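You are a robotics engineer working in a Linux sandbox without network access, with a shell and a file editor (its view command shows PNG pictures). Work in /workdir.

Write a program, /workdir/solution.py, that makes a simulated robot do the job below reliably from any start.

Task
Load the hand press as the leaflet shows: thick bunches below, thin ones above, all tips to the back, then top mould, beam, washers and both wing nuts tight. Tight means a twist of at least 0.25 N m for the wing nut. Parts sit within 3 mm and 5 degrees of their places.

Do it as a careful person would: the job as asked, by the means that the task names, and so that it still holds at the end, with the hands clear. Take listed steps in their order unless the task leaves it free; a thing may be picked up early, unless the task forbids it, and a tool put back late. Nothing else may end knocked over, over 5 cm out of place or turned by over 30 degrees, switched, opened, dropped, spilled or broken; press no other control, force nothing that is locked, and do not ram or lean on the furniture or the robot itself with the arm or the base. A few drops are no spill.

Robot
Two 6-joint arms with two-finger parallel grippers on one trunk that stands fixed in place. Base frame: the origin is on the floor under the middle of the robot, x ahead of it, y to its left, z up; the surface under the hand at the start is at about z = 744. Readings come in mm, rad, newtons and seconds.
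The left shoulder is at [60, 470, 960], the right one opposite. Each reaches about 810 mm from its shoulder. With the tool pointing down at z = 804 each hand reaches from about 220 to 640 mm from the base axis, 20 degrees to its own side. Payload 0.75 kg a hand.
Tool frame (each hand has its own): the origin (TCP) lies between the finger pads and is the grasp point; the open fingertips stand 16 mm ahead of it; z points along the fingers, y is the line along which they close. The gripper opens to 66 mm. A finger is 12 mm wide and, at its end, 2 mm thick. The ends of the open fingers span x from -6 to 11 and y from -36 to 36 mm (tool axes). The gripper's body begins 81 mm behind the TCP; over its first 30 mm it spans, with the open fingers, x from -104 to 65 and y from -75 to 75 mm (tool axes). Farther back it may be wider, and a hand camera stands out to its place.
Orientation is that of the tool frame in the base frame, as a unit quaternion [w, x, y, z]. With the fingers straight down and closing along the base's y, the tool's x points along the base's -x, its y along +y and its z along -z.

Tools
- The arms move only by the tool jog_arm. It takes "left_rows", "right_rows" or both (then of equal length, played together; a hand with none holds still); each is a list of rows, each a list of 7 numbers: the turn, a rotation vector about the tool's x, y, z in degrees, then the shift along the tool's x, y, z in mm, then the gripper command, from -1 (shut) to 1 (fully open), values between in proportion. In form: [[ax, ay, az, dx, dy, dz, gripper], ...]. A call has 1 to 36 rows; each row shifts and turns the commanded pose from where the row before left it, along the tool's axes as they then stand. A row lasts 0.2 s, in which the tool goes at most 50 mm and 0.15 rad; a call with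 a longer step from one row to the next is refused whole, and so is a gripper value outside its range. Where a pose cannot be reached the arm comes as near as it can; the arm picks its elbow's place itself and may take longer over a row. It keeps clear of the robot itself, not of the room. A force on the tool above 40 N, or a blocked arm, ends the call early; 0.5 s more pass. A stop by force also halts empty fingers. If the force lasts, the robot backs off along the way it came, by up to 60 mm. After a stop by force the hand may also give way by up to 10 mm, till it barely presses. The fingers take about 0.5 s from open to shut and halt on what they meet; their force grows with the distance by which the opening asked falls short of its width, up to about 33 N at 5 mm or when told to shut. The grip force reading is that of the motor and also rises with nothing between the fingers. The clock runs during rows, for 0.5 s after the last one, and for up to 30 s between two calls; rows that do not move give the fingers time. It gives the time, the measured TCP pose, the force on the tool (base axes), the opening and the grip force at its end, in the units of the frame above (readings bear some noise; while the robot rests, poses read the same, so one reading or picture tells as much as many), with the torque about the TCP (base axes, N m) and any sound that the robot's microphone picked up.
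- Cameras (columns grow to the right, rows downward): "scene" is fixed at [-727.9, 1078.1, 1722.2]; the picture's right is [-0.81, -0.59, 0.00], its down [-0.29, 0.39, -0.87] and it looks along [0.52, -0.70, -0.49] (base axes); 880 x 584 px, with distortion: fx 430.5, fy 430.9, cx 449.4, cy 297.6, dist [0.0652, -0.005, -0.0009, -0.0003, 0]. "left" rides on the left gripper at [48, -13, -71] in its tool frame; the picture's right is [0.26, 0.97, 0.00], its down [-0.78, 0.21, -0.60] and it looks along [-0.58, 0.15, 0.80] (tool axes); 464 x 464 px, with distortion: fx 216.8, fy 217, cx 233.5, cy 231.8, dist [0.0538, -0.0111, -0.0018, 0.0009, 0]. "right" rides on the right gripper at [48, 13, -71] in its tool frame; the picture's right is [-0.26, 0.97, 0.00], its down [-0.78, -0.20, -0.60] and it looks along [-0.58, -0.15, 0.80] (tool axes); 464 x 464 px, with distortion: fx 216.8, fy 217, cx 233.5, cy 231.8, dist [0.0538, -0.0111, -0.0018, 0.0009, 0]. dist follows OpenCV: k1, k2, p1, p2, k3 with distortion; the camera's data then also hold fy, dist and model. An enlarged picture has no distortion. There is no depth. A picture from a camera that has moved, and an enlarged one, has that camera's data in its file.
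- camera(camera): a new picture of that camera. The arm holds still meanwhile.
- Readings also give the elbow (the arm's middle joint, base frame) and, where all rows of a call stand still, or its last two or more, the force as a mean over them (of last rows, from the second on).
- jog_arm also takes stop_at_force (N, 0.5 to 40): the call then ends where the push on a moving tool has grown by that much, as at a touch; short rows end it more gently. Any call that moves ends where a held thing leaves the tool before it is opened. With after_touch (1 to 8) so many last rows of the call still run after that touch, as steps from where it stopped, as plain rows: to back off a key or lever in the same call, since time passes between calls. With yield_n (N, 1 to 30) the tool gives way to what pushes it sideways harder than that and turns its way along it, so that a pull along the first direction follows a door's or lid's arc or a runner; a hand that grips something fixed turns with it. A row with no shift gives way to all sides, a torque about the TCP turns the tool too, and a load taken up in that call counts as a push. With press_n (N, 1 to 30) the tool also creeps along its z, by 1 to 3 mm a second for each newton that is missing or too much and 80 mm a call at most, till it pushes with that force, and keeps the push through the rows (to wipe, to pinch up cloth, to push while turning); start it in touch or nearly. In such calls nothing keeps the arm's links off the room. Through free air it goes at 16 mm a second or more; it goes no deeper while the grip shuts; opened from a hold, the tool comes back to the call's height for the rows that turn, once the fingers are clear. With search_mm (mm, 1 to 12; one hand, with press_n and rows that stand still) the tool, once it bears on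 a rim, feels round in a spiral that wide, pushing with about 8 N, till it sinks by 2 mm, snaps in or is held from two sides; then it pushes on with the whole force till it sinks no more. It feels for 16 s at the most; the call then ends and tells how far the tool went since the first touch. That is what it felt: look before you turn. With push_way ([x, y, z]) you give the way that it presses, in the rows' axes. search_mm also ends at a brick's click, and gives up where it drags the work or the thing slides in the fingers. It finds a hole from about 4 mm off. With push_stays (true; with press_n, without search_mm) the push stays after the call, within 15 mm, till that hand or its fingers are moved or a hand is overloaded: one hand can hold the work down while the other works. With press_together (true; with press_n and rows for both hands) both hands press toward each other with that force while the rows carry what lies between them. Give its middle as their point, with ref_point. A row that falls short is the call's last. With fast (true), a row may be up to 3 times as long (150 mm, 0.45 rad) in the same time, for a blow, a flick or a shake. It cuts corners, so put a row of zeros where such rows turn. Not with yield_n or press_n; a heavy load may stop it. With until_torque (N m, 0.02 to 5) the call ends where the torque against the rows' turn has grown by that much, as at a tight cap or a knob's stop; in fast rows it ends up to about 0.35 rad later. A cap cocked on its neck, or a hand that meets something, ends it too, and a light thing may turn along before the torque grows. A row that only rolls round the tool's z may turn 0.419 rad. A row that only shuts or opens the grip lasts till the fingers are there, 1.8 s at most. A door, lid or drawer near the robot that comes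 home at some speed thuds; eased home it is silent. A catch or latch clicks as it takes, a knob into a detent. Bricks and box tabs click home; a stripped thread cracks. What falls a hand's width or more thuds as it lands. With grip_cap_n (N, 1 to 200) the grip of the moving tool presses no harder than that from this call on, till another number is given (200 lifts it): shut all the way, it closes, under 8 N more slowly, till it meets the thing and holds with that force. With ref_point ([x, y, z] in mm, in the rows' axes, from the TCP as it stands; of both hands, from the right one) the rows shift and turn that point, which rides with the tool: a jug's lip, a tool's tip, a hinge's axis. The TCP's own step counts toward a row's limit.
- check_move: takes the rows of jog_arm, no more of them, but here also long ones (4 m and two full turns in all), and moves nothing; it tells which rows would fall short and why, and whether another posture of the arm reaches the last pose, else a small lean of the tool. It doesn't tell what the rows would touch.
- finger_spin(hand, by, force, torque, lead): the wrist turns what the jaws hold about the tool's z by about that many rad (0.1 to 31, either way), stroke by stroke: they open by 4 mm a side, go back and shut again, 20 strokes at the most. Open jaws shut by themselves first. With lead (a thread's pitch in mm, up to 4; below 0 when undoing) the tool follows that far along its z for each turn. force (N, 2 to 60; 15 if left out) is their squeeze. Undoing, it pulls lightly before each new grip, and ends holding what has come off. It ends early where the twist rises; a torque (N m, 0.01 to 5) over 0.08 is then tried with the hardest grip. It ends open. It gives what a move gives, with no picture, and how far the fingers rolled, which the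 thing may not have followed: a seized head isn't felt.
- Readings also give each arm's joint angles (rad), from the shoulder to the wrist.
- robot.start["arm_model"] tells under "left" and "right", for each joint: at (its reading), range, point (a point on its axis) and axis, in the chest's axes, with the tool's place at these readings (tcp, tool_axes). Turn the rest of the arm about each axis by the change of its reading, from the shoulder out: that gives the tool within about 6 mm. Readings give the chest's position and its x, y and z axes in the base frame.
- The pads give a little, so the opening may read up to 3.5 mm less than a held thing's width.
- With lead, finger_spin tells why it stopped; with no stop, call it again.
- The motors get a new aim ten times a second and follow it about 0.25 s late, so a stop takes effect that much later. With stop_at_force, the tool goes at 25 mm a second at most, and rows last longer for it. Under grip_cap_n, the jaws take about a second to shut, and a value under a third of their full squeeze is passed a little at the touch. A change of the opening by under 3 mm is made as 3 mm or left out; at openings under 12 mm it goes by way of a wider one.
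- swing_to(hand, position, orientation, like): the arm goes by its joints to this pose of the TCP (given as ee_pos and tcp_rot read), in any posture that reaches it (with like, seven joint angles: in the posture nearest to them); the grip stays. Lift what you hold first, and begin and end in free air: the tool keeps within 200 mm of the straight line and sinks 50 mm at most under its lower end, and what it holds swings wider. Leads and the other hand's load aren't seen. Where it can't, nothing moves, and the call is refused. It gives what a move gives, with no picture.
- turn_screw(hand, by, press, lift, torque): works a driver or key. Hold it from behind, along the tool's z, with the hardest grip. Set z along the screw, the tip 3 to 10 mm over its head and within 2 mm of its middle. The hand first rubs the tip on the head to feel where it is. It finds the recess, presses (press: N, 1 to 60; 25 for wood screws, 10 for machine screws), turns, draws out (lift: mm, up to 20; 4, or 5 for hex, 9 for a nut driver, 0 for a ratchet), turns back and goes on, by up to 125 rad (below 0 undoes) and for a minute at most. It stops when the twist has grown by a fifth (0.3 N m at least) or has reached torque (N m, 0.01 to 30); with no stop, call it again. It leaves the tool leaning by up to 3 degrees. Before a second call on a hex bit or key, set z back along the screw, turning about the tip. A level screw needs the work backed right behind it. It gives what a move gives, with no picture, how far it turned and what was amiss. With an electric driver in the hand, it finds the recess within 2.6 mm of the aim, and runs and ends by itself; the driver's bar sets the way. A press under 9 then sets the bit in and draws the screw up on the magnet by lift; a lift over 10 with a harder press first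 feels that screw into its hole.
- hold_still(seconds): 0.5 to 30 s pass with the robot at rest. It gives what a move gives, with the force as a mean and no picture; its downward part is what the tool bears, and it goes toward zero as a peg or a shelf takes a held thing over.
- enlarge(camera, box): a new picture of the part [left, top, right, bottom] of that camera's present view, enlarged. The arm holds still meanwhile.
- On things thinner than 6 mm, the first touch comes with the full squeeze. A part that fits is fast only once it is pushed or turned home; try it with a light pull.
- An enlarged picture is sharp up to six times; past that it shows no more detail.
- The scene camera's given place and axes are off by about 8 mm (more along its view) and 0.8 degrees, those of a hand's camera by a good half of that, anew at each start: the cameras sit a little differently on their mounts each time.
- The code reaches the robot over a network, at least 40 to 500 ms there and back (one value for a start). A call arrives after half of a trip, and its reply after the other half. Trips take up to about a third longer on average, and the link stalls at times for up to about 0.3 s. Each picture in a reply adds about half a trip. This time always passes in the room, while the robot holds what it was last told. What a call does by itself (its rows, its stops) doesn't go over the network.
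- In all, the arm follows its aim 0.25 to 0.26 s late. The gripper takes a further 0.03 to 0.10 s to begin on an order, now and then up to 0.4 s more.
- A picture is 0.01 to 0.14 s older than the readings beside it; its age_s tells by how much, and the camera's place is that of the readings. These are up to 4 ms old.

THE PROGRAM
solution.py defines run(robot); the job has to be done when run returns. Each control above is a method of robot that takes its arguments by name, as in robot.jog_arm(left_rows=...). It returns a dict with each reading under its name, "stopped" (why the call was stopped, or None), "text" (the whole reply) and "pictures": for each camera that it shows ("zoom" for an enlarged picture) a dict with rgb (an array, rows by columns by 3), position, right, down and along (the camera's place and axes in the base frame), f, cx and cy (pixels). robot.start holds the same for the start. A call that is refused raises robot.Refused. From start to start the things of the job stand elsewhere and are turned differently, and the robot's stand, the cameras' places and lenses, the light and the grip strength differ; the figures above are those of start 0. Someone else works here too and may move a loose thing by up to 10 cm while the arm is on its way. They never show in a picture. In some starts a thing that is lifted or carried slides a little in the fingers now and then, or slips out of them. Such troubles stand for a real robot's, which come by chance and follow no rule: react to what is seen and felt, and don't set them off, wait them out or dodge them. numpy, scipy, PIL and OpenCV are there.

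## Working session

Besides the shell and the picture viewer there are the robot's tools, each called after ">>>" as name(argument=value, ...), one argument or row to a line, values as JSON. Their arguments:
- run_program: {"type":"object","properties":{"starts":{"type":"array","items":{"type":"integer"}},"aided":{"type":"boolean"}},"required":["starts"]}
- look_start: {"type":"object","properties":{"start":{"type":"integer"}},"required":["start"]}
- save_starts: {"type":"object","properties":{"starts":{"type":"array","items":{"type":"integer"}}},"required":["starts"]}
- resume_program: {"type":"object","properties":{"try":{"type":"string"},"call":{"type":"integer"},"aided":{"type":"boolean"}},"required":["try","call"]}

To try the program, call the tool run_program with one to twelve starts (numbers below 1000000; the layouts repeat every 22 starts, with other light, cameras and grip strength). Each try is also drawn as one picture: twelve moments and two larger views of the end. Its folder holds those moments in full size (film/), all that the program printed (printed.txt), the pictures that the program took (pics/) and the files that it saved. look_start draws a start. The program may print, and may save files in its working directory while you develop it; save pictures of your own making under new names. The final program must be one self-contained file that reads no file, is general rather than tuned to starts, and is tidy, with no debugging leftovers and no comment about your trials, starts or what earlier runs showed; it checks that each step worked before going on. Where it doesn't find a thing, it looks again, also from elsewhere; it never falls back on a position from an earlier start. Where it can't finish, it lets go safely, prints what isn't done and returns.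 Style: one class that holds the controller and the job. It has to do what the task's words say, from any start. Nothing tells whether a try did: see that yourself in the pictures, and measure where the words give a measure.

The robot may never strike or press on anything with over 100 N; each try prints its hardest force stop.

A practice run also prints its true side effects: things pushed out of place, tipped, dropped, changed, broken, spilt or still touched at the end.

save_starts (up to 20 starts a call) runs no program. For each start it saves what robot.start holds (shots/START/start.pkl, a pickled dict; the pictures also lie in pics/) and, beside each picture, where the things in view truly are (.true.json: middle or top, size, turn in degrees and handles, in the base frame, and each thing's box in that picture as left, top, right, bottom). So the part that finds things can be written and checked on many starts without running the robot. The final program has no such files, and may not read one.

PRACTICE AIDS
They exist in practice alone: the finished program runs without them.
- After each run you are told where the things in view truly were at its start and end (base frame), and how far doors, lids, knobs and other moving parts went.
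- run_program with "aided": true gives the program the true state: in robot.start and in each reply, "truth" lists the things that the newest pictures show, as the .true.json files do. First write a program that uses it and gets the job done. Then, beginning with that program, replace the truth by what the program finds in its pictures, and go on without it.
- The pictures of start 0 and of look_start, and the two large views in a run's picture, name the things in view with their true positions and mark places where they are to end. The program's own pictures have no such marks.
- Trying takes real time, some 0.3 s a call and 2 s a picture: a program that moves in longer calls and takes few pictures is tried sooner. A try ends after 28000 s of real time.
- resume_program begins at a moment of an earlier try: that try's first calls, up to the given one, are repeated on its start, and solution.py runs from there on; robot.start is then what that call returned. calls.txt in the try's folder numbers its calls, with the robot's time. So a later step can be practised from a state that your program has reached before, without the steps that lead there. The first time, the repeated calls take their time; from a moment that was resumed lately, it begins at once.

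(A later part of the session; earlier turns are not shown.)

```bash
cd /workdir/dev && sed -n 160,219p parts/07_shapes.py; cat parts/60_survey* parts/70_grasp*
```

```text
MAT, PALE, ORANGE = (75, 73, 71), (230, 218, 180), (220, 175, 125)
BROWN, RED, GREEN, WHITE = (130, 88, 68), (175, 60, 58), (58, 90, 72), (215, 212, 208)
WING = [(9, 2), (16, 4.2), (25, 14.5), (24.8, 20), (21.5, 24), (15.5, 23.3), (8, 12)]
ON_EDGE = turns(X, (27.8, -27.8)) @ frame(-10 * Z)
LYING = frame((0, 12, 10.5), rot_x(1.93))

NUT_GRIPS = pinches([0], 2, (10, 20), 19, OPEN, most=70, step=2)

SHAPES = {
    "leaflet": shape(
        [rectangle(0, 218, 155, 0, 1) @ block_diag(*[rot_x(-np.pi / 3)] * 3, 1) + np.r_[0, 17.5, 134, [0] * 7]],
        [solid([[x, y, z] for x in (-218, 218) for y, z in ((-60, 0), (95, 270), (160, 0))])], 40,
        patches=[(0, 218, 60, WHITE)]),
    "rack": shape([rectangle(0, 109, 70, 8, 8)],
                  [box(0, 109, 70, 8), *(block((-106, y - 4, 0), (106, y + 4, 15)) for y in (-34, 34))], 20,
                  patches=[(0, 109, 70, PALE)]),
    "board": shape([rectangle(0, 125, 30, 8, 8)], [box(0, 125, 30, 8)], 20, patches=[(0, 125, 30, PALE)]),
    "press": shape(
        [rectangle(0, 111, 75, 36, 24), grooves(10.75, 36),
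         *(flanks(x, np.arange(40, 101, 5), 5) for x in ROD_X), *(circle(x, 4, ROD_TOP, 3, 20) for x in ROD_X)],
        [box(0, 162, 85, 12), box(0, 111, 75, 36), *(lathe(x, [(0, 5), (ROD_TOP - 3, 5), (ROD_TOP, 4)]) for x in ROD_X)],
        patches=[(0, 162, 85, GREEN), (0, 111, 75, PALE)]),
    "middle mould": shape(
        [eared_board(172, 26), holes(26), grooves(8.7, 26)], [box(0, 111, 75, 26), box(0, 172, 20, 26)],
        holds=pinches((90, -90), 21, (22, 26), 17.2, 32, sink=7) + [
            hold for x in GROOVE_X[1:5] for hold in pinches((90, -90), 21, (22, 26), 52.2, OPEN, (x, 0), abs(x) / 2, 7)],
        patches=[(0, 172, 20, ORANGE), (0, 111, 75, ORANGE)], holes=ROD_X, weight=4.7, squeeze=200),
    "top mould": shape(
        [eared_board(150, 18), holes(18), *(rectangle(x, 12.7, 67.5, 34, 16) for x in RIB_X)],
        [box(0, 111, 75, 18), box(0, 150, 20, 18), *(box(x, 12.7, 67.5, 34) for x in RIB_X)],
        holds=[hold for x, y in ((0, 0), (0, -25), (0, 25), (-85, 0), (85, 0))
               for hold in pinches((90, -90), 21, (21, 34), 25.5, 42, (x, y), abs(x) / 4 + abs(y) / 8)], patches=[(0, 150, 20, PALE), (0, 111, 75, PALE), *((x, 12.7, 67.5, BROWN) for x in RIB_X)],
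        holes=ROD_X, weight=4.7, squeeze=200),
    "beam": shape(
        [rectangle(0, 150, 19, 20, 20), holes(20)], [box(0, 150, 19, 20)],
        holds=[hold for x in range(-90, 91, 10) for hold in pinches([0], 5, (0, 20), 38, 54, (x, 0), abs(x) / 25 + (x / 65) ** 10)]
        + [hold for x, rest in product((-50, -40, -30, 30, 40, 50), ON_EDGE)
           for hold in pinches([0], -7, (-1, 1), 43, 57, (x, 0), 6, most=35, rest=rest)], drop=6,
        twins=turns(Z, (0, 180)), patches=[(0, 150, 19, RED)], holes=ROD_X, weight=1.5, squeeze=200),
    "washer": shape(
        [circle(0, 15, 2.5, 2.5, 32), circle(0, -5.3, 2.5, 2.5, 16)], [lathe(0, [(0, 15), (2.5, 15)], 16)], 4,
        holds=pinches([0], -3, (-1, 2), 29, 40, sink=4, most=49), twins=turns(Z, np.arange(0, 360, 10)), slide=(2, 0.5, 2, 0.02, 0.3, 0.02), holes=[0], weight=0.1, squeeze=200,
        matt=True, lies_on=(*LAYERS, "rack", "board"), colour=(222, 216, 212), tint=(-3, -3, 7), spot=(15, 15), rests=[frame(), frame(8 * Z)], loose=(4, 4, 3, 0.03, 0.03, 0.001)),
    "wing nut": shape(
        [wings(), circle(0, 8.5, 12, 12, 20), circle(0, -5, 12, 12, 16), circle(0, -10.5, 0, -12, 20),
         circle(0, 5, 0, -12, 16), flanks(0, [2, 4, 6, 8, 10], [10.2, 9.8, 9.5, 9.2, 8.8])],
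        [lathe(0, [(0, 10.5), (12, 8.5)], 16),
         *(solid([[side * x, y, z] for x, z in WING for y in (-2, 2)]) for side in (1, -1))], 4,
        holds=pinches([0], 2.5, (2, 12), 20, 34) + pinches([90], 11, (14.5, 20), 50, 62, cost=15, firm=False)
        + [hold for dip in (0, -5, 5) for hold in pinches(
            (90, -90), -2 - abs(dip), (1 - abs(dip), 5), 50, 62, (0, -4), 20 + abs(dip), 5, 49,
            rest=frame(rotation=rot_y(dip / 25)) @ LYING, firm=False)],
        twins=turns(Z, (0, 180)), holes=[0], weight=0.3, squeeze=200, lies_on=(*LAYERS, "rack", "board"), colour=(122, 96, 52), tint=(-4, 9, -5), spot=(10, 27),
        rests=[turn @ rest for turn in turns(Z, (68, 90, 112, -79, -101)) for rest in (
            frame(), frame(rotation=rot_x(0.45)), frame(rotation=rot_y(0.35)), LYING)],
        tilts=(0, 0.45, 1.93), loose=(4, 4, 4, 0.2, 0.2, 0.15)),
    "thick bunch": bunch(10.0, (102, 75, 55), (5, -5, 0)),
    "thin bunch": bunch(8.0, (173, 133, 77), (0, 3.5, -3.5)),
}

    # ------------------------------------------------------------------ the survey

    def look_round(self):
        """Pictures of the whole table from both hands."""
        views = []
        for hand in HANDS if self.things else ():
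            self.park(hand)
            self.arms[hand].grip = OPEN
        for k in range(len(SURVEY)):
            goals = {hand: arm.survey[k] for hand, arm in self.arms.items()}
            count = max(self.row_count(hand, self.arms[hand].q, goals[hand]) for hand in HANDS)
            self.follow({hand: self.joint_line(hand, self.arms[hand].q, goals[hand], count)
                         for hand in HANDS}, rest=2)
            views += [self.look(hand) for hand in HANDS]
        return views

    def take_stock(self, views):
        seen = self.sightings(views)
        self.calibrate(views, seen, np.repeat([20, 8, 3, 1, 0.6], 5))
        for view in views:
            view.free = self.past_fingers(view)
        for kind in LAYERS:
            thing = Thing(kind, None)
            pose = self.find_flat(thing, views, grid(*REACH, 5, self.table + 22)).pose
            if not self.things:
                self.table = pose[2, 3]
            thing.pose = level(pose, self.table)
            self.things.append(thing)
        self.calibrate(views, seen, [0.6] * 6, self.things)
        self.middle, self.press, self.top, self.beam = self.things
        self.press.done = True
        for kind in ("leaflet", "board", "rack", "rack"):
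            places = self.bench_grid(6)
            if kind == "leaflet":
                places = grid((0, -400), (500, 400), 6, 6) + self.press.pose[:3, 3]
            thing = Thing(kind, None)
            thing.pose = level(self.find_flat(thing, views, places).pose, self.table)
            self.things.append(thing)
        self.middle.pose = self.right_way_round(self.middle, self.middle.pose, views)
        for kind, count in SMALL.items():
            fits = self.find_small(Thing(kind, None), views, self.bench_grid(2.5), count)
            self.things += [Thing(kind, fit.pose) for fit in fits[:count]]

    def right_way_round(self, thing, pose, views):
        """A mould's pose, told from its half turn by the grooves' tips or by the word on its front."""
        def lettering(pose):
            shades = tone(self.top_view(views, apply(pose, grid((24, -65), (62, -40), 1, 18))))
            return shades[13:].mean() - shades[:9].mean()

        def tips(pose):
            return self.fit(thing, pose, self.nearest_views(views, pose[:3, 3]), leeway(ROUGH) / 5, (1, 1)).share

        return max(pose @ turns(Z, (0, 180)), key=lettering if thing.kind == "top mould" else tips)

    # ------------------------------------------------------------------ planning grasps

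    def strain(self, hand, q):
        """How awkward postures are: near a joint's limit, stretched out, or with a straight wrist."""
        low, high = self.arms[hand].limits.T
        margins = np.c_[q - low, high - q, q[:, 2] - 0.36, np.abs(q[:, 4]) - 0.15] - 0.01
        strain = np.sum(20 * np.exp(-margins / 0.06), 1) + 4 * np.maximum(1.1 - q[:, 2], 0) ** 2
        return np.where(margins.min(1) > 0, strain, np.inf)

    def overload(self, hand, tools, weight, place):
        """By how much (N mm) the shoulder falls short of raising a weight at a place, from each pose of the tool."""
        shoulder = self.arms[hand].shoulder[:2]
        return (ARM_WEIGHT * norm((tools @ (0, 0, -150, 1))[..., :2] - shoulder) + weight * norm(place[:2] - shoulder)
                - SHOULDER_TORQUE)

    def on_rods(self, shape, pose):
        """Whether a thing at this pose has a rod in or under its hole."""
        return any(norm(np.abs(apply(inverse(self.press.pose) @ pose, hole)[:2]) - (ROD_X[1], 0)) < 5 for hole in shape.holes)

    def threaded(self, thing):
        """Whether a thing hangs on the rods by all its holes."""
        holes = apply(inverse(self.press.pose) @ thing.pose, thing.shape.holes)
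        return len(holes) and np.all((norm(np.abs(holes[:, :2]) - (ROD_X[1], 0)) < 4) & (holes[:, 2] < ROD_TOP - 0.5))

    def station(self, shape, pose, goal=False, cost=0.0, slant=0.0):
        """A pose of a thing, with the cost of coming down on it by each hand, hold, twin and wrist bend."""
        rise = max(HOVER, self.on_rods(shape, pose) * (self.table + ROD_TOP + 15 - pose[2, 3]))
        poses = pose @ (turns(Z, range(0, 360, 10)) if goal and len(shape.holes) == 1 else shape.twins)
        tools, drop = poses @ np.array([hold.pose for hold in shape.holds])[:, None], goal * shape.drop
        tools = slanted(tools, slant)
        upright = (tools[..., 2, 2] < -0.3) & (np.abs(tools[..., 2, 1]) < 0.65)
        costs, tools = np.full((2, *upright.shape, 2), np.inf), tools[upright]
        for (h, hand), (f, flex) in product(enumerate(HANDS), enumerate((1, -1))) if len(tools) else ():
            q, over = (self.solve_all(hand, frame(up * Z) @ tools, flex) for up in (min(drop, 6), rise))
            stretch = 30 * (1 + goal) * np.exp((0.5 + 0.04 * shape.weight - np.minimum(q, over)[:, 2]) / 0.11)
            stretch += 0.03 * np.maximum(self.overload(hand, tools, shape.weight, pose[:3, 3]), 0)
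            costs[h, ..., f][upright] = np.where(np.abs(over - q).max(1) < 1.2, 20 * tools[:, 2, 1] ** 2 + stretch
                                                 + np.maximum(self.strain(hand, q), self.strain(hand, over)), np.inf)
        costs += cost + CRAMP + np.array([hold.cost if hold.firm or not goal else np.inf for hold in shape.holds])[:, None, None]
        return Record(poses=poses, slant=slant, goal=goal, rise=rise, drop=drop, costs=costs.reshape(2 * len(shape.holds), -1), ways={})

    def check_way(self, shape, station, grip, option, obstacles):
        """Adds to the cost of one way down to a station what its lack of room comes to."""
        hand, hold = HANDS[grip // len(shape.holds)], shape.holds[grip % len(shape.holds)]
        pose, flex = station.poses[option // 2], (1, -1)[option % 2]
        tool, wide = slanted(pose @ hold.pose, station.slant), hold.wide + 30 * abs(station.slant)
        over, room = self.solve(hand, moved(tool, station.rise * Z), flex), -np.inf
        for drop in range(0, station.drop + 1, 2):
            q = self.solve(hand, moved(tool, (drop + hold.sink) * Z), flex)
            if q is not None:
                room = self.arm_room(hand, q, wide, obstacles)
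                if room > 0.5 or room < drop - station.drop - 2:
                    break
        if room > -BITE and q is not None:
            room = min(room, *(self.arm_room(hand, k, wide, obstacles) for k in ((q + over) / 2, over)))
        station.costs[grip, option] += 6 / (room + BITE) + 0.3 * drop - CRAMP if room > -BITE else np.inf
        station.ways[grip, option] = Record(hand=hand, hold=hold, pose=pose, over=over, drop=drop, wide=wide,
                                            rise=station.rise, slant=station.slant, goal=station.goal)

    def cheapest(self, thing, stations, limit):
        """The first pick and put of the cheapest chain of moves from the first station to the last."""
        obstacles, last = self.obstacles([thing]), len(stations) - 1
        least = np.array([station.costs.min(1) for station in stations])
        while True:
            spent, legs = np.r_[0, np.full(last, np.inf)], [[] for _ in stations]
            for _ in range(3):
                holding = spent[:, None] + least
                arriving = holding.min(0) + least + REGRASP
                grips, origins = arriving.argmin(1), holding.argmin(0)
                legs = [legs[origins[grip]] + [(origins[grip], grip), (k, grip)]
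                        if arriving[k, grip] < spent[k] else legs[k] for k, grip in enumerate(grips)]
                spent = np.minimum(spent, arriving.min(1))
            if spent[last] > limit:
                return None
            steps = [(k, grip, stations[k].costs[grip].argmin()) for k, grip in legs[last]]
            if all((grip, option) in stations[k].ways for k, grip, option in steps):
                pick, put = (stations[k].ways[grip, option] for k, grip, option in steps[:2])
                return Record(pick=pick, put=put, cost=spent[last])
            for k, grip, option in steps:
                if (grip, option) not in stations[k].ways:
                    self.check_way(thing.shape, stations[k], grip, option, obstacles)
                    least[k, grip] = stations[k].costs[grip].min()

    def resting_places(self, thing):
        """Stations at which a thing can be laid down to be taken anew: in free grooves, on the top mould and on the bench."""
        shape, obstacles, stations = thing.shape, self.obstacles([thing]), []
        if thing.kind in BUNCHES and not self.middle.done:
            others = self.obstacles([thing, self.middle])
            poses = [self.middle.pose @ frame((x, 0, 31)) @ turn for x in GROOVE_X for turn in turns(Z, (0, 180))]
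            stations = [self.station(shape, pose) for pose in poses if self.clearance(apply(pose, shape.skin), others) > 5]
        if thing.kind == "beam":
            stations = [self.station(shape, self.top.pose @ frame((x, -55, 34))) for x in (-20, 0, 20)]
        outline, places = shape.skin[::1 + len(shape.skin) // 300], self.bench_grid(20).reshape(-1, 3)[:, :2]
        places = np.vstack([thing.pose[:2, 3], places[self.on_bench(np.c_[places, 0 * places[:, 0]], 40)]])
        for hub, tilt, yaw in product((thing.pose[:2, 3], *HUBS), shape.tilts, range(0, 1 if thing.kind == "washer" else 360, 30)):
            turn = self.press.pose[:3, :3] @ rot_z(np.radians(yaw)) @ rot_x(tilt)
            height = self.table - (shape.skin @ turn[2]).min()
            poses = (frame((*place, height), turn) for place in places[np.argsort(norm(places - hub))[:80]])
            free = (pose for pose in poses if self.clearance(apply(pose, outline), obstacles, 15) > 14
                    and self.on_bench(apply(pose, outline), 10).all())
            stations += [self.station(shape, pose, cost=2) for pose in islice(free, 1)]
        return stations

    def plan(self, thing, goal):
        """The next pick and put that bring a thing towards a goal, by way of resting places if need be.

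        A small thing that cannot well be taken squarely is taken at a slant, and turns as the fingers shut.
        """
        start, end = self.station(thing.shape, thing.pose), self.station(thing.shape, goal, True)
        if move := self.cheapest(thing, [start, end], 3 * REGRASP):
            return move
        onward = [*self.resting_places(thing), end]
        move = self.cheapest(thing, [start, *onward], 20 * REGRASP)
        if thing.kind in SMALL and not (move and move.cost < 5 * REGRASP):
            for slant in (0.2, -0.2, 0.4, -0.4, 0.6, -0.6):
                start = self.station(thing.shape, thing.pose, cost=15 + 20 * abs(slant), slant=slant)
                move = self.cheapest(thing, [start, *onward], move.cost if move else 20 * REGRASP) or move
        return move
```

```bash
cd /workdir/dev && cat parts/75_handle* parts/90_job*
```

```text
    # ------------------------------------------------------------------ handling things

    def refit(self, thing, views, poses=None, spread=None):
        """The fit of a thing at or near the pose that it is taken to have."""
        for view in views:
            self.anchor(view)
        thing.screens = self.obstacles([thing, *self.of_kind("rack", "board")])
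        spread = leeway(thing.shape.loose, thing.pose) if spread is None else spread
        return self.best_fit(thing, [thing.pose] if poses is None else poses, views, spread)

    def close_up(self, hand, thing, side=Z, near=None):
        """An enlarged picture of a thing from close by."""
        self.face(hand, thing, 120, side, near)
        return self.zoom(hand, apply(thing.pose, thing.shape.skin), 14)

    def close_ups(self, hand, thing, near):
        """Pictures of a thing from close by: from two sides if it is too small to be judged from one."""
        if thing.kind in LAYERS:
            return [self.close_up(hand, thing, Z, near)]
        across = thing.pose[:3, 1] if thing.kind in BUNCHES else self.arms[hand].shoulder - thing.middle + Y
        across = unit(np.cross(across, Z))
        across *= np.sign(across @ (self.arms[hand].shoulder - thing.middle))
        first = self.close_up(hand, thing, Z - 0.45 * across, near)
        return [first, self.close_up(hand, thing, unit(first.pose[:3, 3] - thing.middle) + 0.9 * across, near)]

    def inspect(self, hand, thing, near=None):
        """Measures a thing from close by, after seeking it if it is not where it was. Gives the views."""
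        missed = []
        while len(missed) < 4:
            if missed:
                self.seek(hand, thing, missed)
            views, flat = self.close_ups(hand, thing, near), level(thing.pose, thing.pose[2, 3])
            if thing.kind in LAYERS and self.on_rods(thing.shape, flat):
                fit = self.refit(thing, views, [moved(flat, -fall * Z) for fall in range(0, 110, 12)], leeway(THREADED, flat))
            else:
                guesses = [frame(along * Y) @ turn for along in (0, -16, 16) for turn in turns(Z, (0, 180))]
                fit = self.refit(thing, views, [thing.pose, *(flat @ guesses if thing.kind in BUNCHES else [flat])])
            self.say('inspect', thing.kind, fit.share, fit.met, gap(thing.pose, fit.pose)[:3], np.sqrt(np.diag(fit.doubt))[2], np.degrees(np.arccos(np.prod([unit(v.pose[:3, 3] - thing.middle) for v in views], 0).sum().clip(-1, 1))))  #DBG
            if self.convincing(thing, fit, 0.3 * len(views)):
                thing.pose = self.right_way_round(thing, fit.pose, views) if "mould" in thing.kind else self.grounded(thing.shape, fit.pose)
                return views
            missed.append(thing.pose[:3, 3])
        raise Trouble(f"the {thing.kind} is nowhere to be seen")

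    @staticmethod
    def convincing(thing, fit, part, share=0.62):
        """Whether a fit meets that part of all a thing's edges, and that share of those in view."""
        return fit.share > share and fit.met > part * len(thing.shape.edges)

    def seek(self, hand, thing, missed):
        """Looks for a thing, first round where it was and then all over, but not where it has been missed."""
        if len(missed) == 1:
            self.face(hand, thing, 230)
            views, span = [self.look(hand)], 170 + thing.shape.size
        else:
            views, span = self.look_round(), np.inf
        if thing.kind in FLAT:
            stack = self.ground(self.press.middle[None], [other for other in self.of_kind(*LAYERS) if other.done])[0]
            thing.pose = max((self.find_flat(thing, views, self.bench_grid(5, thing.middle, span) + 12 * Z, foot)
                              for foot in (0, stack - self.table)), key=lambda fit: fit.merit).pose
            return
        for fit in self.find_small(thing, views, self.bench_grid(2, thing.middle, span), 1):
            if fit.worth > 0.08 and all(norm(fit.pose[:3, 3] - place) > 10 for place in missed[1:]):
                thing.pose = fit.pose
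                return

    def grasp(self, thing, way, views):
        hand, hold, arm = way.hand, way.hold, self.arms[way.hand]
        arm.way, thing.pose = way, way.pose
        self.set_grip(hand, way.wide, 1)
        self.travel(hand, way.over)
        view = self.look(hand)
        spread = leeway(thing.shape.loose, thing.pose) / 2
        fit = self.fit(thing, thing.pose, [view], spread)
        self.say('hover', fit.share, fit.met, gap(thing.pose, fit.pose)[:3], np.degrees(np.arcsin(self.tool(hand)[2, :2])))  #DBG
        if not self.convincing(thing, fit, 0.1, 0.52):
            raise Trouble(f"the {thing.kind} has moved")
        thing.pose = self.fit(thing, fit.pose, [*views, view], spread).pose
        grasp = slanted(thing.pose @ hold.pose, way.slant)
        way.pose = grasp @ inverse(hold.pose)
        self.settle(hand, moved(grasp, 16 * unit(Z - grasp[2, 1] * grasp[:3, 1])), 1.5, 4)
        self.settle(hand, moved(grasp, hold.sink * Z), 1.2, 1, 3)
        if hold.sink:
            self.glide(hand, grasp, 3, free=False)
        self.say('at grasp', gap(grasp, self.tool(hand)))  #DBG
        self.set_grip(hand, 0, 1, grip_cap_n=thing.shape.squeeze)
        self.say('shut', self.opening(hand), self.reading[hand + '_grasp_force'])  #DBG
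        if abs(self.opening(hand) - hold.width + 1) > 3.5:
            raise Trouble(f"the fingers missed the {thing.kind}")
        arm.held, arm.load, thing.matt = thing, thing.shape.weight, thing.kind in BUNCHES
        arm.hold = moved(inverse(hold.pose), (inverse(self.tool(hand)) @ grasp)[:3, 3] * (1, 0, 1))

    def heave(self, way):
        """Lifts a thing that has just been grasped. What is too heavy at that reach is first drawn nearer."""
        hand, thing, tool = way.hand, self.arms[way.hand].held, self.tool(way.hand)
        excess = self.overload(hand, tool, thing.shape.weight, thing.middle) / (ARM_WEIGHT + thing.shape.weight)
        inward, obstacles = unit((self.arms[hand].shoulder - thing.middle) * (1, 1, 0)), self.obstacles([thing])
        draw = 4 * inward * leading(self.clearance(apply(thing.pose, thing.shape.skin) + length * inward, obstacles) > 5
                                    for length in np.arange(4, excess + 4, 4))
        if draw.any():
            self.glide(hand, moved(tool, draw + 3 * Z), 4, free=False)
        self.glide(hand, moved(tool, draw + way.rise * Z), 8)

    def feel_hold(self, hand):
        """Measures where a hand holds its thing, which may have slid in the fingers."""
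        arm, thing = self.arms[hand], self.arms[hand].held
        views = [self.zoom(eye, apply(thing.pose, thing.shape.skin), 18) for eye in HANDS]
        if not self.still_holds(hand):
            raise Trouble(f"the {thing.kind} has slipped out")
        tool = self.tool(hand)
        fit = self.refit(thing, views, spread=lever(thing.pose[:3, 3] - tool[:3, 3]) @ leeway(thing.shape.slide, tool))
        self.say('hold', fit.share, fit.met, mm(gap(arm.hold, inverse(tool) @ fit.pose)), mm(np.sqrt(np.diag(fit.doubt))))  #DBG
        thing.pose, arm.hold = fit.pose, inverse(tool) @ fit.pose

    def lower(self, way, height, step=5.0, forward=0.0):
        """Takes a held thing to a height on its rods, and tells how far it has stayed above that."""
        arm, goal = self.arms[way.hand], level(way.pose, self.table + height)
        self.glide(way.hand, moved(goal, -forward * self.press.pose[:3, 1]) @ inverse(arm.hold), step, free=False, rest=1)
        self.say('lower', height, mm(gap(level(way.pose, self.table), arm.held.pose)), self.reading[way.hand + '_wrist_force'])  #DBG
        return arm.held.pose[2, 3] - goal[2, 3]

    def watch(self, hand):
        """Turns the other hand's camera on a held thing, from the side that the holding hand cannot judge."""
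        thing, other, across = self.arms[hand].held, OTHER[hand], self.tool(hand)[:3, 1]
        across = across * np.sign(across @ (self.arms[other].shoulder - thing.middle))
        self.face(other, thing, 170, across + (1 if thing.kind in BUNCHES else 0.6) * Z)

    def find_rods(self, way):
        """Brings the holes of a held thing over the rods and sets them lightly on the tips."""
        hand, arm, thing = way.hand, self.arms[way.hand], self.arms[way.hand].held
        top = level(way.pose, self.table + ROD_TOP)
        self.watch(hand)
        for attempt in range(10):
            self.feel_hold(hand)
            aside = rot_z(2.4 * attempt) @ X * (attempt > 3)
            self.settle(hand, moved(top, aside + 7 * Z) @ inverse(arm.hold), 3, 10, 1)
            self.settle(hand, moved(top, aside + 3 * Z) @ inverse(arm.hold), 0.6, 1.5, 8)
            self.say('over', mm(gap(top, thing.pose)))  #DBG
            short = self.lower(way, ROD_TOP - 4, 2)
            if thing.kind == "wing nut":
                self.feel_hold(hand)
                self.say('tip', mm(gap(top, thing.pose)))  #DBG
                if thing.pose[2, 3] < top[2, 3] - 1.3:
                    return
            elif short < 2.5 or self.lower(way, ROD_TOP - 7, 2) < 3.5:
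                return
            self.settle(hand, moved(top, 8 * Z) @ inverse(arm.hold), 1.5, 3)
        raise Trouble(f"the {thing.kind} does not go onto the rods")

    def slide_down(self, way):
        """Slides a held thing down the rods, and shakes it where it catches.

        A mould is drawn to the front on the way, so that it clears the bunches' blunt ends.
        """
        thing, seat = self.arms[way.hand].held, way.pose[2, 3] - self.table
        if thing.kind not in LAYERS:
            self.lower(way, seat + 6)
            return
        stages = [(ROD_STEP + 5, 0), (ROD_STEP - 8.5 + way.drop, 0), (seat + 16, 0), (seat - 2.5 + way.drop, 2.5 * ("mould" in thing.kind))]
        for height, forward in stages:
            for attempt in range(5):
                if thing.pose[2, 3] < self.table + height + 1 or self.lower(way, height, 4, forward) < 4.5:
                    break
                self.bear(way.hand, SHAKE * (1 + attempt / 4))
                self.say('shaken')  #DBG

    def lay_in(self, way):
        """Lowers a bunch into its groove, blunt end first, and draws that end up to the groove's."""
        hand, arm = way.hand, self.arms[way.hand]
        self.watch(hand)
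        self.feel_hold(hand)
        side, back = self.press.pose[:3, :2].T
        tool = moved(way.pose @ inverse(arm.hold), way.drop * Z, 0.05 * side)
        self.settle(hand, moved(tool, 3 * back + 9 * Z), 1.5, 4)
        self.settle(hand, moved(tool, 3 * back), 1.2, 1, 3)
        self.glide(hand, moved(tool, -2.5 * back), 2, free=False, rest=1)

    def put(self, way):
        hand, arm, thing = way.hand, self.arms[way.hand], self.arms[way.hand].held
        self.travel(hand, way.over)
        if not way.goal:
            self.settle(hand, moved(way.pose @ inverse(arm.hold), 8 * Z), 2, 4)
            self.settle(hand, way.pose @ inverse(arm.hold), 2, 1.2, 2)
        elif thing.kind in BUNCHES:
            self.lay_in(way)
        elif thing.kind == "wing nut":
            self.start_nut(way)
        else:
            self.find_rods(way)
            self.slide_down(way)
        self.release(way)

    def release(self, way):
        arm = self.arms[way.hand]
        self.say('at put', way.drop, mm(gap(way.pose, arm.held.pose)), np.degrees(np.arcsin(self.tool(way.hand)[2, :2])))  #DBG
        arm.held.pose, arm.held, arm.load = way.pose, None, 0.0
        self.set_grip(way.hand, way.wide, 1, grip_cap_n=200)
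        self.glide(way.hand, moved(self.tool(way.hand), (HOVER - 8 - way.drop) * Z), 12)

    def let_go(self, hand):
        """Lays back whatever a hand still holds, unless it is on the rods, and lifts the hand clear."""
        arm, thing = self.arms[hand], self.arms[hand].held
        if thing:
            caught = self.on_rods(thing.shape, thing.pose) and thing.pose[2, 3] < self.table + ROD_TOP
            if self.still_holds(hand) and not caught:
                return self.put(arm.way)
            arm.held, arm.load = None, 0.0
            if not caught:
                below = self.ground(thing.middle[None], [other for other in self.things if other is not thing])
                thing.pose = moved(thing.pose, (below - apply(thing.pose, thing.shape.skin)[:, 2].min()) * Z)
        if arm.grip < 20:
            self.set_grip(hand, min(self.opening(hand) + 14, OPEN), 1, grip_cap_n=200)
            self.lift(hand)

    # ------------------------------------------------------------------ the job

    def advance(self, thing, goal):
        """Makes one move that brings a thing towards a pose, and tells whether it has got there."""
        move = self.plan(thing, goal)
        hand, near = (move.pick.hand, move.pick.over) if move else (self.nearer_hand(thing.middle), None)
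        self.park(OTHER[hand])
        views = self.inspect(hand, thing, near)
        threaded = self.threaded(thing)
        if threaded and thing.kind not in LAYERS:
            return True
        if not (move := self.plan(thing, goal)):
            raise Trouble(f"no hand can bring the {thing.kind} to its place")
        self.say('plan', move.pick.hand, move.cost, move.put.goal, move.pick.hold.pose[:3, 3], show(thing.pose))  #DBG
        way = move.pick
        self.park(OTHER[way.hand])
        self.grasp(thing, way, views)
        if threaded:
            way.pose = level(thing.pose, goal[2, 3])
            self.watch(way.hand)
            self.slide_down(way)
            self.release(way)
            return True
        self.heave(way)
        self.put(move.put)
        return move.put.goal

    def check_seat(self, thing):
        """Makes sure with both cameras that a thing which has been let go sits where it was meant to."""
        shape, meant = thing.shape, thing.pose
        views = [self.zoom(hand, apply(meant, shape.skin), 14) for hand in HANDS]
        fit = self.refit(thing, views, spread=leeway(THREADED if thing.kind in LAYERS else shape.loose, meant))
        miss = apply(fit.pose, shape.skin) - apply(meant, shape.skin)
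        self.say('SEAT', thing.kind, fit.share, fit.met, miss[:, 2].max(), mm(gap(meant, fit.pose) @ leeway(1, self.press.pose)))  #DBG
        if not self.convincing(thing, fit, 0.2, 0.52) or max(miss[:, 2].max(), norm(miss.mean(0)[:2])) > TOLERANCE:
            thing.pose = fit.pose
            raise Trouble(f"the {thing.kind} is not in its place")
        if thing.kind not in BUNCHES:
            thing.pose = level(fit.pose, meant[2, 3])

    def next_thing(self, kind):
        """The topmost thing of a kind that is still to be loaded. Looks round if none is known."""
        loose = [thing for thing in self.of_kind(kind) if not thing.done]
        if not loose:
            fits = self.find_small(Thing(kind, None), self.look_round(), self.bench_grid(2), 1)
            if not fits:
                raise Trouble(f"a {kind} is nowhere to be seen")
            loose = [Thing(kind, fits[0].pose)]
            self.things += loose
        return max(loose, key=lambda thing: thing.middle[2])

    def load(self, thing, goal):
        """Brings a thing to its place in the press."""
        if not any(self.advance(thing, goal) for _ in range(5)):
            raise Trouble(f"the {thing.kind} does not get to its place")
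        if thing.kind == "wing nut":
            self.screw(thing, 0.6)
        else:
            self.check_seat(thing)
        thing.done = True

    def tighten(self, nut):
        if not self.screw(nut, -1.5):
            raise Trouble("a wing nut does not get tight")

    def withdraw(self):
        for hand in HANDS:
            self.park(hand)

    def insist(self, step, *arguments):
        """Does a step with free hands, and does it anew where it goes wrong."""
        for attempts_left in range(PATIENCE, -1, -1):
            try:
                for hand in HANDS:
                    self.let_go(hand)
                return step(*arguments)
            except Trouble as trouble:
                self.say('TROUBLE', trouble)  #DBG
                if not attempts_left:
                    raise trouble

    def run(self):
        """Does the leaflet's steps in their order, or as many of them as it can."""
        to_do = [(kind, frame((x, 0, height))) for kind, places, height in STEPS for x in places]
        to_do = to_do[max(0, sum(t.done for t in self.things) - 1):]  #DBG
        try:
            self.things or (  #DBG
            self.take_stock(self.insist(self.look_round))
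            , self.mark('0'))  #DBG
            while to_do:
                kind, place = to_do[0]
                self.insist(self.load, self.insist(self.next_thing, kind), self.press.pose @ place)
                to_do.pop(0)
                self.mark(str(19 - len(to_do)))  #DBG
            first, second = self.of_kind("wing nut")
            for nut in (first, second, first):
                self.insist(self.tighten, nut)
            print("The press is loaded and both wing nuts are tight.")
        except Trouble as trouble:
            undone = [f"loading a {kind}" for kind, _ in to_do] + ["tightening the wing nuts"]
            print(f"Stopped: {trouble}. Not done: {', '.join(undone)}.")
        try:
            self.insist(self.withdraw)
        except Trouble as trouble:
            print(f"The hands are not clear: {trouble}.")


def run(robot):
    PressLoader(robot).run()
```

```bash
cd /workdir/dev && cat parts/20_view* parts/40_fit*
```

```text
    # ------------------------------------------------------------------ pictures

    @staticmethod
    def stated_pose(picture):
        axes = np.column_stack([picture["right"], picture["down"], picture["along"]])
        return frame(picture["position"], Rotation.from_matrix(axes).as_matrix())

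    @staticmethod
    def optics(picture):
        return Record(focal=np.array([picture["f"], picture.get("fy", picture["f"])]),
                      centre=np.array([picture["cx"], picture["cy"]]) - 0.5,
                      dist=np.array(picture.get("dist", np.zeros(5)), float))

    def make_view(self, hand, picture):
        """A picture together with the joint readings and the true camera pose that go with it."""
        arm = self.arms[hand]
        pose, points, axes = self.chain(hand, arm.q)
        slopes = np.vstack([np.cross(axes, pose[:3, 3] - points).T, 200 * axes.T])
        drift = gap(pose, self.stated_pose(picture) @ inverse(arm.mount)) * np.repeat([1, 200], 3)
        q = arm.q + np.linalg.solve(slopes.T @ slopes + 900 * np.eye(6), slopes.T @ drift)
        view = Record(hand=hand, q=q, rgb=np.ascontiguousarray(picture["rgb"], np.uint8),
                      opening=self.opening(hand), pose=self.tool_at(hand, q) @ self.mount(hand),
                      blockers=[PLATFORM, *self.arm_solids(OTHER[hand])], **vars(self.optics(picture)))
        return self.prepare(view)

    def prepare(self, view):
        view.blur = max(1.0, np.sqrt(view.focal[0] / 400))
        view.light = cv2.GaussianBlur((view.rgb / np.float32(255)) ** 2, (0, 0), 0.8 * view.blur)
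        view.free, view.play = self.past_fingers(view), np.zeros(6)
        return view

    def look(self, hand):
        return self.make_view(hand, self.call("camera", camera=hand)["pictures"][hand])


    def lens(self, hand):
        """A hand's camera as it stands now, without a picture."""
        return Record(**vars(self.arms[hand].lens), pose=self.tool(hand) @ self.mount(hand))

    def zoom(self, hand, points, margin):
        """An enlarged picture that holds these points with a margin."""
        pixels = self.project(self.lens(hand), np.vstack([points + margin * way for way in (X, -X, Y, -Y, Z, -Z)]))
        low, high = pixels.min(0), pixels.max(0)
        size = max((high - low).max(), PICTURE / 6)
        if size > 0.8 * PICTURE:
            return self.look(hand)
        corner = np.clip((low + high - size) / 2, 0, PICTURE - size)
        reply = self.call("enlarge", camera=hand, box=[int(v) for v in (*corner, *(corner + size))])
        return self.make_view(hand, reply["pictures"]["zoom"])

    @staticmethod
    def project(view, points):
        """The pixels at which points show. Those behind the camera land far outside."""
        local = (np.asarray(points, float) - view.pose[:3, 3]) @ view.pose[:3, :3]
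        flat = local[..., :2] / np.maximum(local[..., 2:], 0.05 * norm(local)[..., None] + 1e-6)
        return PressLoader.distort(view, flat) * view.focal + view.centre

    @staticmethod
    def distort(view, flat):
        k1, k2, p1, p2, _ = view.dist
        x, y = np.moveaxis(np.clip(flat, -1.5, 1.5), -1, 0)
        r2 = np.minimum(x * x + y * y, 2.5)
        return flat * (1 + k1 * r2 + k2 * r2 * r2)[..., None] + np.stack(
            [2 * p1 * x * y + p2 * (r2 + 2 * x * x), 2 * p2 * x * y + p1 * (r2 + 2 * y * y)], -1)

    def undistort(self, view, pixels):
        flat = seen = (np.asarray(pixels, float) - view.centre) / view.focal
        for _ in range(6):
            flat = flat + seen - self.distort(view, flat)
        return flat

    def rays(self, view, pixels):
        flat = self.undistort(view, pixels)
        return unit(flat @ view.pose[:3, :2].T + view.pose[:3, 2])

    def on_level(self, view, pixels, height):
        """Where the rays through these pixels meet a level plane."""
        rays, eye = self.rays(view, pixels), view.pose[:3, 3]
        return eye + rays * (height - eye[2]) / np.minimum(rays[..., 2:], -0.05)

    def outline(self, view, points):
        """The outline of a convex solid in a view."""
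        return cv2.convexHull(np.round(self.project(view, points)).astype(np.int32))

    def past_fingers(self, view):
        """The mask of the pixels that the hand's own fingers leave free."""
        free = np.ones(view.rgb.shape[:2], np.uint8)
        for finger in self.hand_solids(view.pose @ inverse(self.mount(view.hand)), view.opening)[:2]:
            cv2.fillConvexPoly(free, self.outline(view, finger.corners), 0)
        return cv2.erode(free, np.ones((5, 5), np.uint8), iterations=1 + round(2 * view.blur ** 2),
                         borderValue=0)

    # ------------------------------------------------------------------ fitting edges

    @staticmethod
    def hidden(points, eye, solids):
        """Which points are hidden from the eye by one of the solids."""
        hidden = np.zeros(len(points), bool)
        for body in solids:
            near = points @ body.planes[:, :3].T + body.planes[:, 3] + 0.4
            far = body.planes[:, :3] @ eye + body.planes[:, 3] + 0.4
            doubtful = ~np.any((near > 0) & (far > 0), 1)
            if doubtful.any():
                near = near[doubtful]
                share = near / (near - far + 1e-9)
                hidden[doubtful] |= np.where(near > 0, share, 0).max(1) < np.where(far > 0, share, 1).min(1)
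        return hidden

    def shown_edges(self, view, thing, pose):
        """The edge samples that a view can show: their places, pixels and outward normals."""
        edges = thing.shape.edges
        points = apply(pose, edges[:, :3])
        along, walls = edges[:, 3:6] @ pose[:3, :3].T, edges[:, 6:9] @ pose[:3, :3].T
        to_eye = view.pose[:3, 3] - points
        points = points + edges[:, 9:] * unit(np.cross(along, to_eye))
        pixels = self.project(view, points)
        normals = unit(self.project(view, points + 0.1 * along) - pixels)[:, ::-1] * [-1, 1]
        face = np.sum(to_eye * walls, 1) <= 0
        wall = np.sum(to_eye * np.cross(walls, along), 1) > 0
        width = np.abs(np.sum((self.project(view, points + walls) - pixels) * normals, 1))
        normals[~face] *= -1
        shown = (face ^ wall) | (face & wall & (width > 3.5 * view.blur) & (not thing.matt))
        shown &= sample(view.free, pixels[None], cv2.INTER_NEAREST)[0] > 0
        shown[shown] = ~self.hidden(points[shown], view.pose[:3, 3], view.blockers
                                    + placed(thing.shape.solids, pose) + thing.screens)
        return points[shown], pixels[shown], normals[shown]

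    def probe(self, view, thing, pose, reach):
        """The picture's contrast across each shown edge, and how the edge moves with the pose."""
        points, pixels, normals = self.shown_edges(view, thing, pose)
        if len(points) < 6:
            return None
        scale = view.focal[0] / np.median((points - view.pose[:3, 3]) @ view.pose[:3, 2])
        span = max(2 * view.blur, reach * scale)
        steps = np.arange(-span - 3 * view.blur, span + 3.1 * view.blur, 0.5 * view.blur)
        line = pixels[:, None] + steps[:, None] * normals[:, None]
        aside = 2 * view.blur * normals[:, None, ::-1] * [-1, 1]
        profile = np.abs(sum(sample(view.light, line + k * aside, cv2.INTER_CUBIC) for k in (-1, 0, 1))) / 3
        shade = 128 * profile / np.sqrt(profile.mean(1, keepdims=True) + 0.01)
        change, trust = shade[:, 6:-3] - shade[:, 3:-6], sample(view.free, line[:, 4:-5]).astype(float)
        if thing.matt:
            tint = np.log(profile + 0.001) @ thing.shape.tint / 2
            inner, outer, own = tint[:, :-9], tint[:, 9:], np.percentile(tint[:, steps < 0], 80)
            trust *= np.clip((inner - outer) / 0.35, 0, 1) * np.clip(2 - (own - inner) / 0.35, 0, 1)
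            change = 3 * change - 2 * change.mean(2, keepdims=True)
        shifts = self.project(view, points[:, None] + 0.1 * np.eye(3)) - pixels[:, None]
        slopes = 10 * np.sum(shifts * normals[:, None], 2)
        return Record(rise=norm(change), trust=trust, steps=(steps[9:] + steps[:-9]) / 2, span=span, scale=scale,
                      slopes=np.hstack([slopes, np.cross(points - pose[:3, 3], slopes)]))

    @staticmethod
    def nearest_edges(probe):
        """How far from each sample the picture has an edge, and whether it has one."""
        rise, steps, inner, trust = probe.rise, probe.steps, probe.rise[:, 1:-1], probe.trust[:, 1:-1]
        peaks = (inner >= rise[:, :-2]) & (inner >= rise[:, 2:]) & (inner > 9) & (trust > 0.3)
        best = 1 + np.argmax(peaks * trust * np.sqrt(inner) * np.exp(-(steps[1:-1] / probe.span) ** 2 / 2), 1)
        before, top, after = (rise[np.arange(len(best)), best + k] for k in (-1, 0, 1))
        fine = (steps[1] - steps[0]) / 2 * (before - after) / np.minimum(before - 2 * top + after, -1e-3)
        return np.where(peaks.any(1), steps[best] + fine, 0), peaks.any(1)

    def search(self, thing, pose, views, spread, reach=20):
        """The step from a rough pose, in units of its spread, after which most edges meet contrast."""
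        probes = [probe for view in views if (probe := self.probe(view, thing, pose, reach))]
        if not probes:
            return np.zeros(6)
        steps, dice = np.linspace(-reach, reach, 81), np.random.default_rng(0)
        merit = np.array([np.interp(steps * p.scale, p.steps, row) for p in probes
                          for row in p.trust / (1 + (25 / (p.rise + 1e-3)) ** 2)])
        chosen = dice.permutation(len(merit))[:600]
        merit, slopes = merit[chosen], np.vstack([p.slopes / p.scale for p in probes])[chosen] @ spread * 40 / reach
        best = np.zeros((1, 6))
        for share in (1, 0.5, 0.25, 0.12, 0.06):
            tries = dice.normal(best[dice.integers(len(best), size=700)], share)
            soft = cv2.GaussianBlur(merit, (0, 1), 3 * share) - 0.5 * cv2.GaussianBlur(merit, (0, 1), 10)
            columns = np.clip(tries @ slopes.T + 40.5, 0, 80).astype(int)
            best = tries[np.argsort(-soft[np.arange(len(soft)), columns].sum(1))[:15]]
        return best[0]

    def edge_terms(self, view, thing, pose, reach):
        """The normal equations that one view gives for a thing's pose, and how many edges it met."""
        probe = self.probe(view, thing, pose, reach)
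        if not probe:
            return Record(stiff=np.zeros((6, 6)), pull=np.zeros(6), met=0, shown=0)
        miss, found = self.nearest_edges(probe)
        weight = found / (1 + (2.5 * miss / probe.span) ** 2) / (0.5 + 0.2 * probe.scale) ** 2
        return Record(stiff=probe.slopes.T * weight @ probe.slopes, pull=probe.slopes.T * weight @ miss,
                      met=np.sum(found & (np.abs(miss) < probe.span / 2)), shown=len(miss))

    def fit(self, thing, pose, views, spread, reaches=(3, 2, 1, 1), first=np.zeros(6)):
        """Moves a pose till a thing's edges lie on those in the views.

        `spread` says how far the pose may be off. The result holds the pose, the share of the
        shown edges that were met, their number, and the covariance of the pose.
        """
        state = np.r_[first, np.zeros(6 * len(views))]
        for reach in reaches:
            stiff, pull, met, shown = np.eye(len(state)), -state, 0, 0
            for k, view in enumerate(views):
                link = spread @ np.eye(6, len(state))
                ray = pose[:3, 3] - view.pose[:3, 3]
                link[:, 6 * k + 6:6 * k + 12] = lever(ray) * VIEW_SPREAD
                link[:3, 6 * k + 6:6 * k + 9] += RANGE_SPREAD * np.outer(ray, unit(ray))
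                terms = self.edge_terms(view, thing, moved(pose, *np.split(link @ state, 2)), reach)
                stiff, pull = stiff + link.T @ terms.stiff @ link, pull + link.T @ terms.pull
                met, shown = met + terms.met, shown + terms.shown
            state += np.linalg.solve(stiff, pull)
        return Record(pose=moved(pose, *np.split(spread @ state[:6], 2)), share=met / max(shown, 1), met=met,
                      merit=met - 2 * (shown - met), doubt=spread @ np.linalg.inv(stiff)[:6, :6] @ spread.T)

    def anchor(self, view):
        """Lines a view up on the press and what is stacked on it."""
        spread, start, state = 4 * VIEW_SPREAD, view.pose, np.zeros(6)
        stack = [thing for thing in self.of_kind(*LAYERS) if thing.done]
        for thing in stack:
            thing.screens = self.obstacles([thing])
        for reach in (3, 2, 1, 1):
            stiff, pull = np.diag(spread ** -2), -state / spread ** 2
            for thing in stack:
                terms = self.edge_terms(view, thing, thing.pose, reach)
                link = -lever(thing.pose[:3, 3] - start[:3, 3])
                stiff, pull = stiff + link.T @ terms.stiff @ link, pull + link.T @ terms.pull
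            state += np.linalg.solve(stiff, pull)
            view.pose = moved(start, *np.split(state, 2))

    def best_fit(self, thing, poses, views, spread, reach=12):
        """The best fit at or near any of some rough poses."""
        starts = [(poses[0], np.zeros(6)), *((pose, self.search(thing, pose, views, spread, reach)) for pose in poses)]
        return max((self.fit(thing, pose, views, spread, first=first) for pose, first in starts), key=lambda fit: fit.merit)
```

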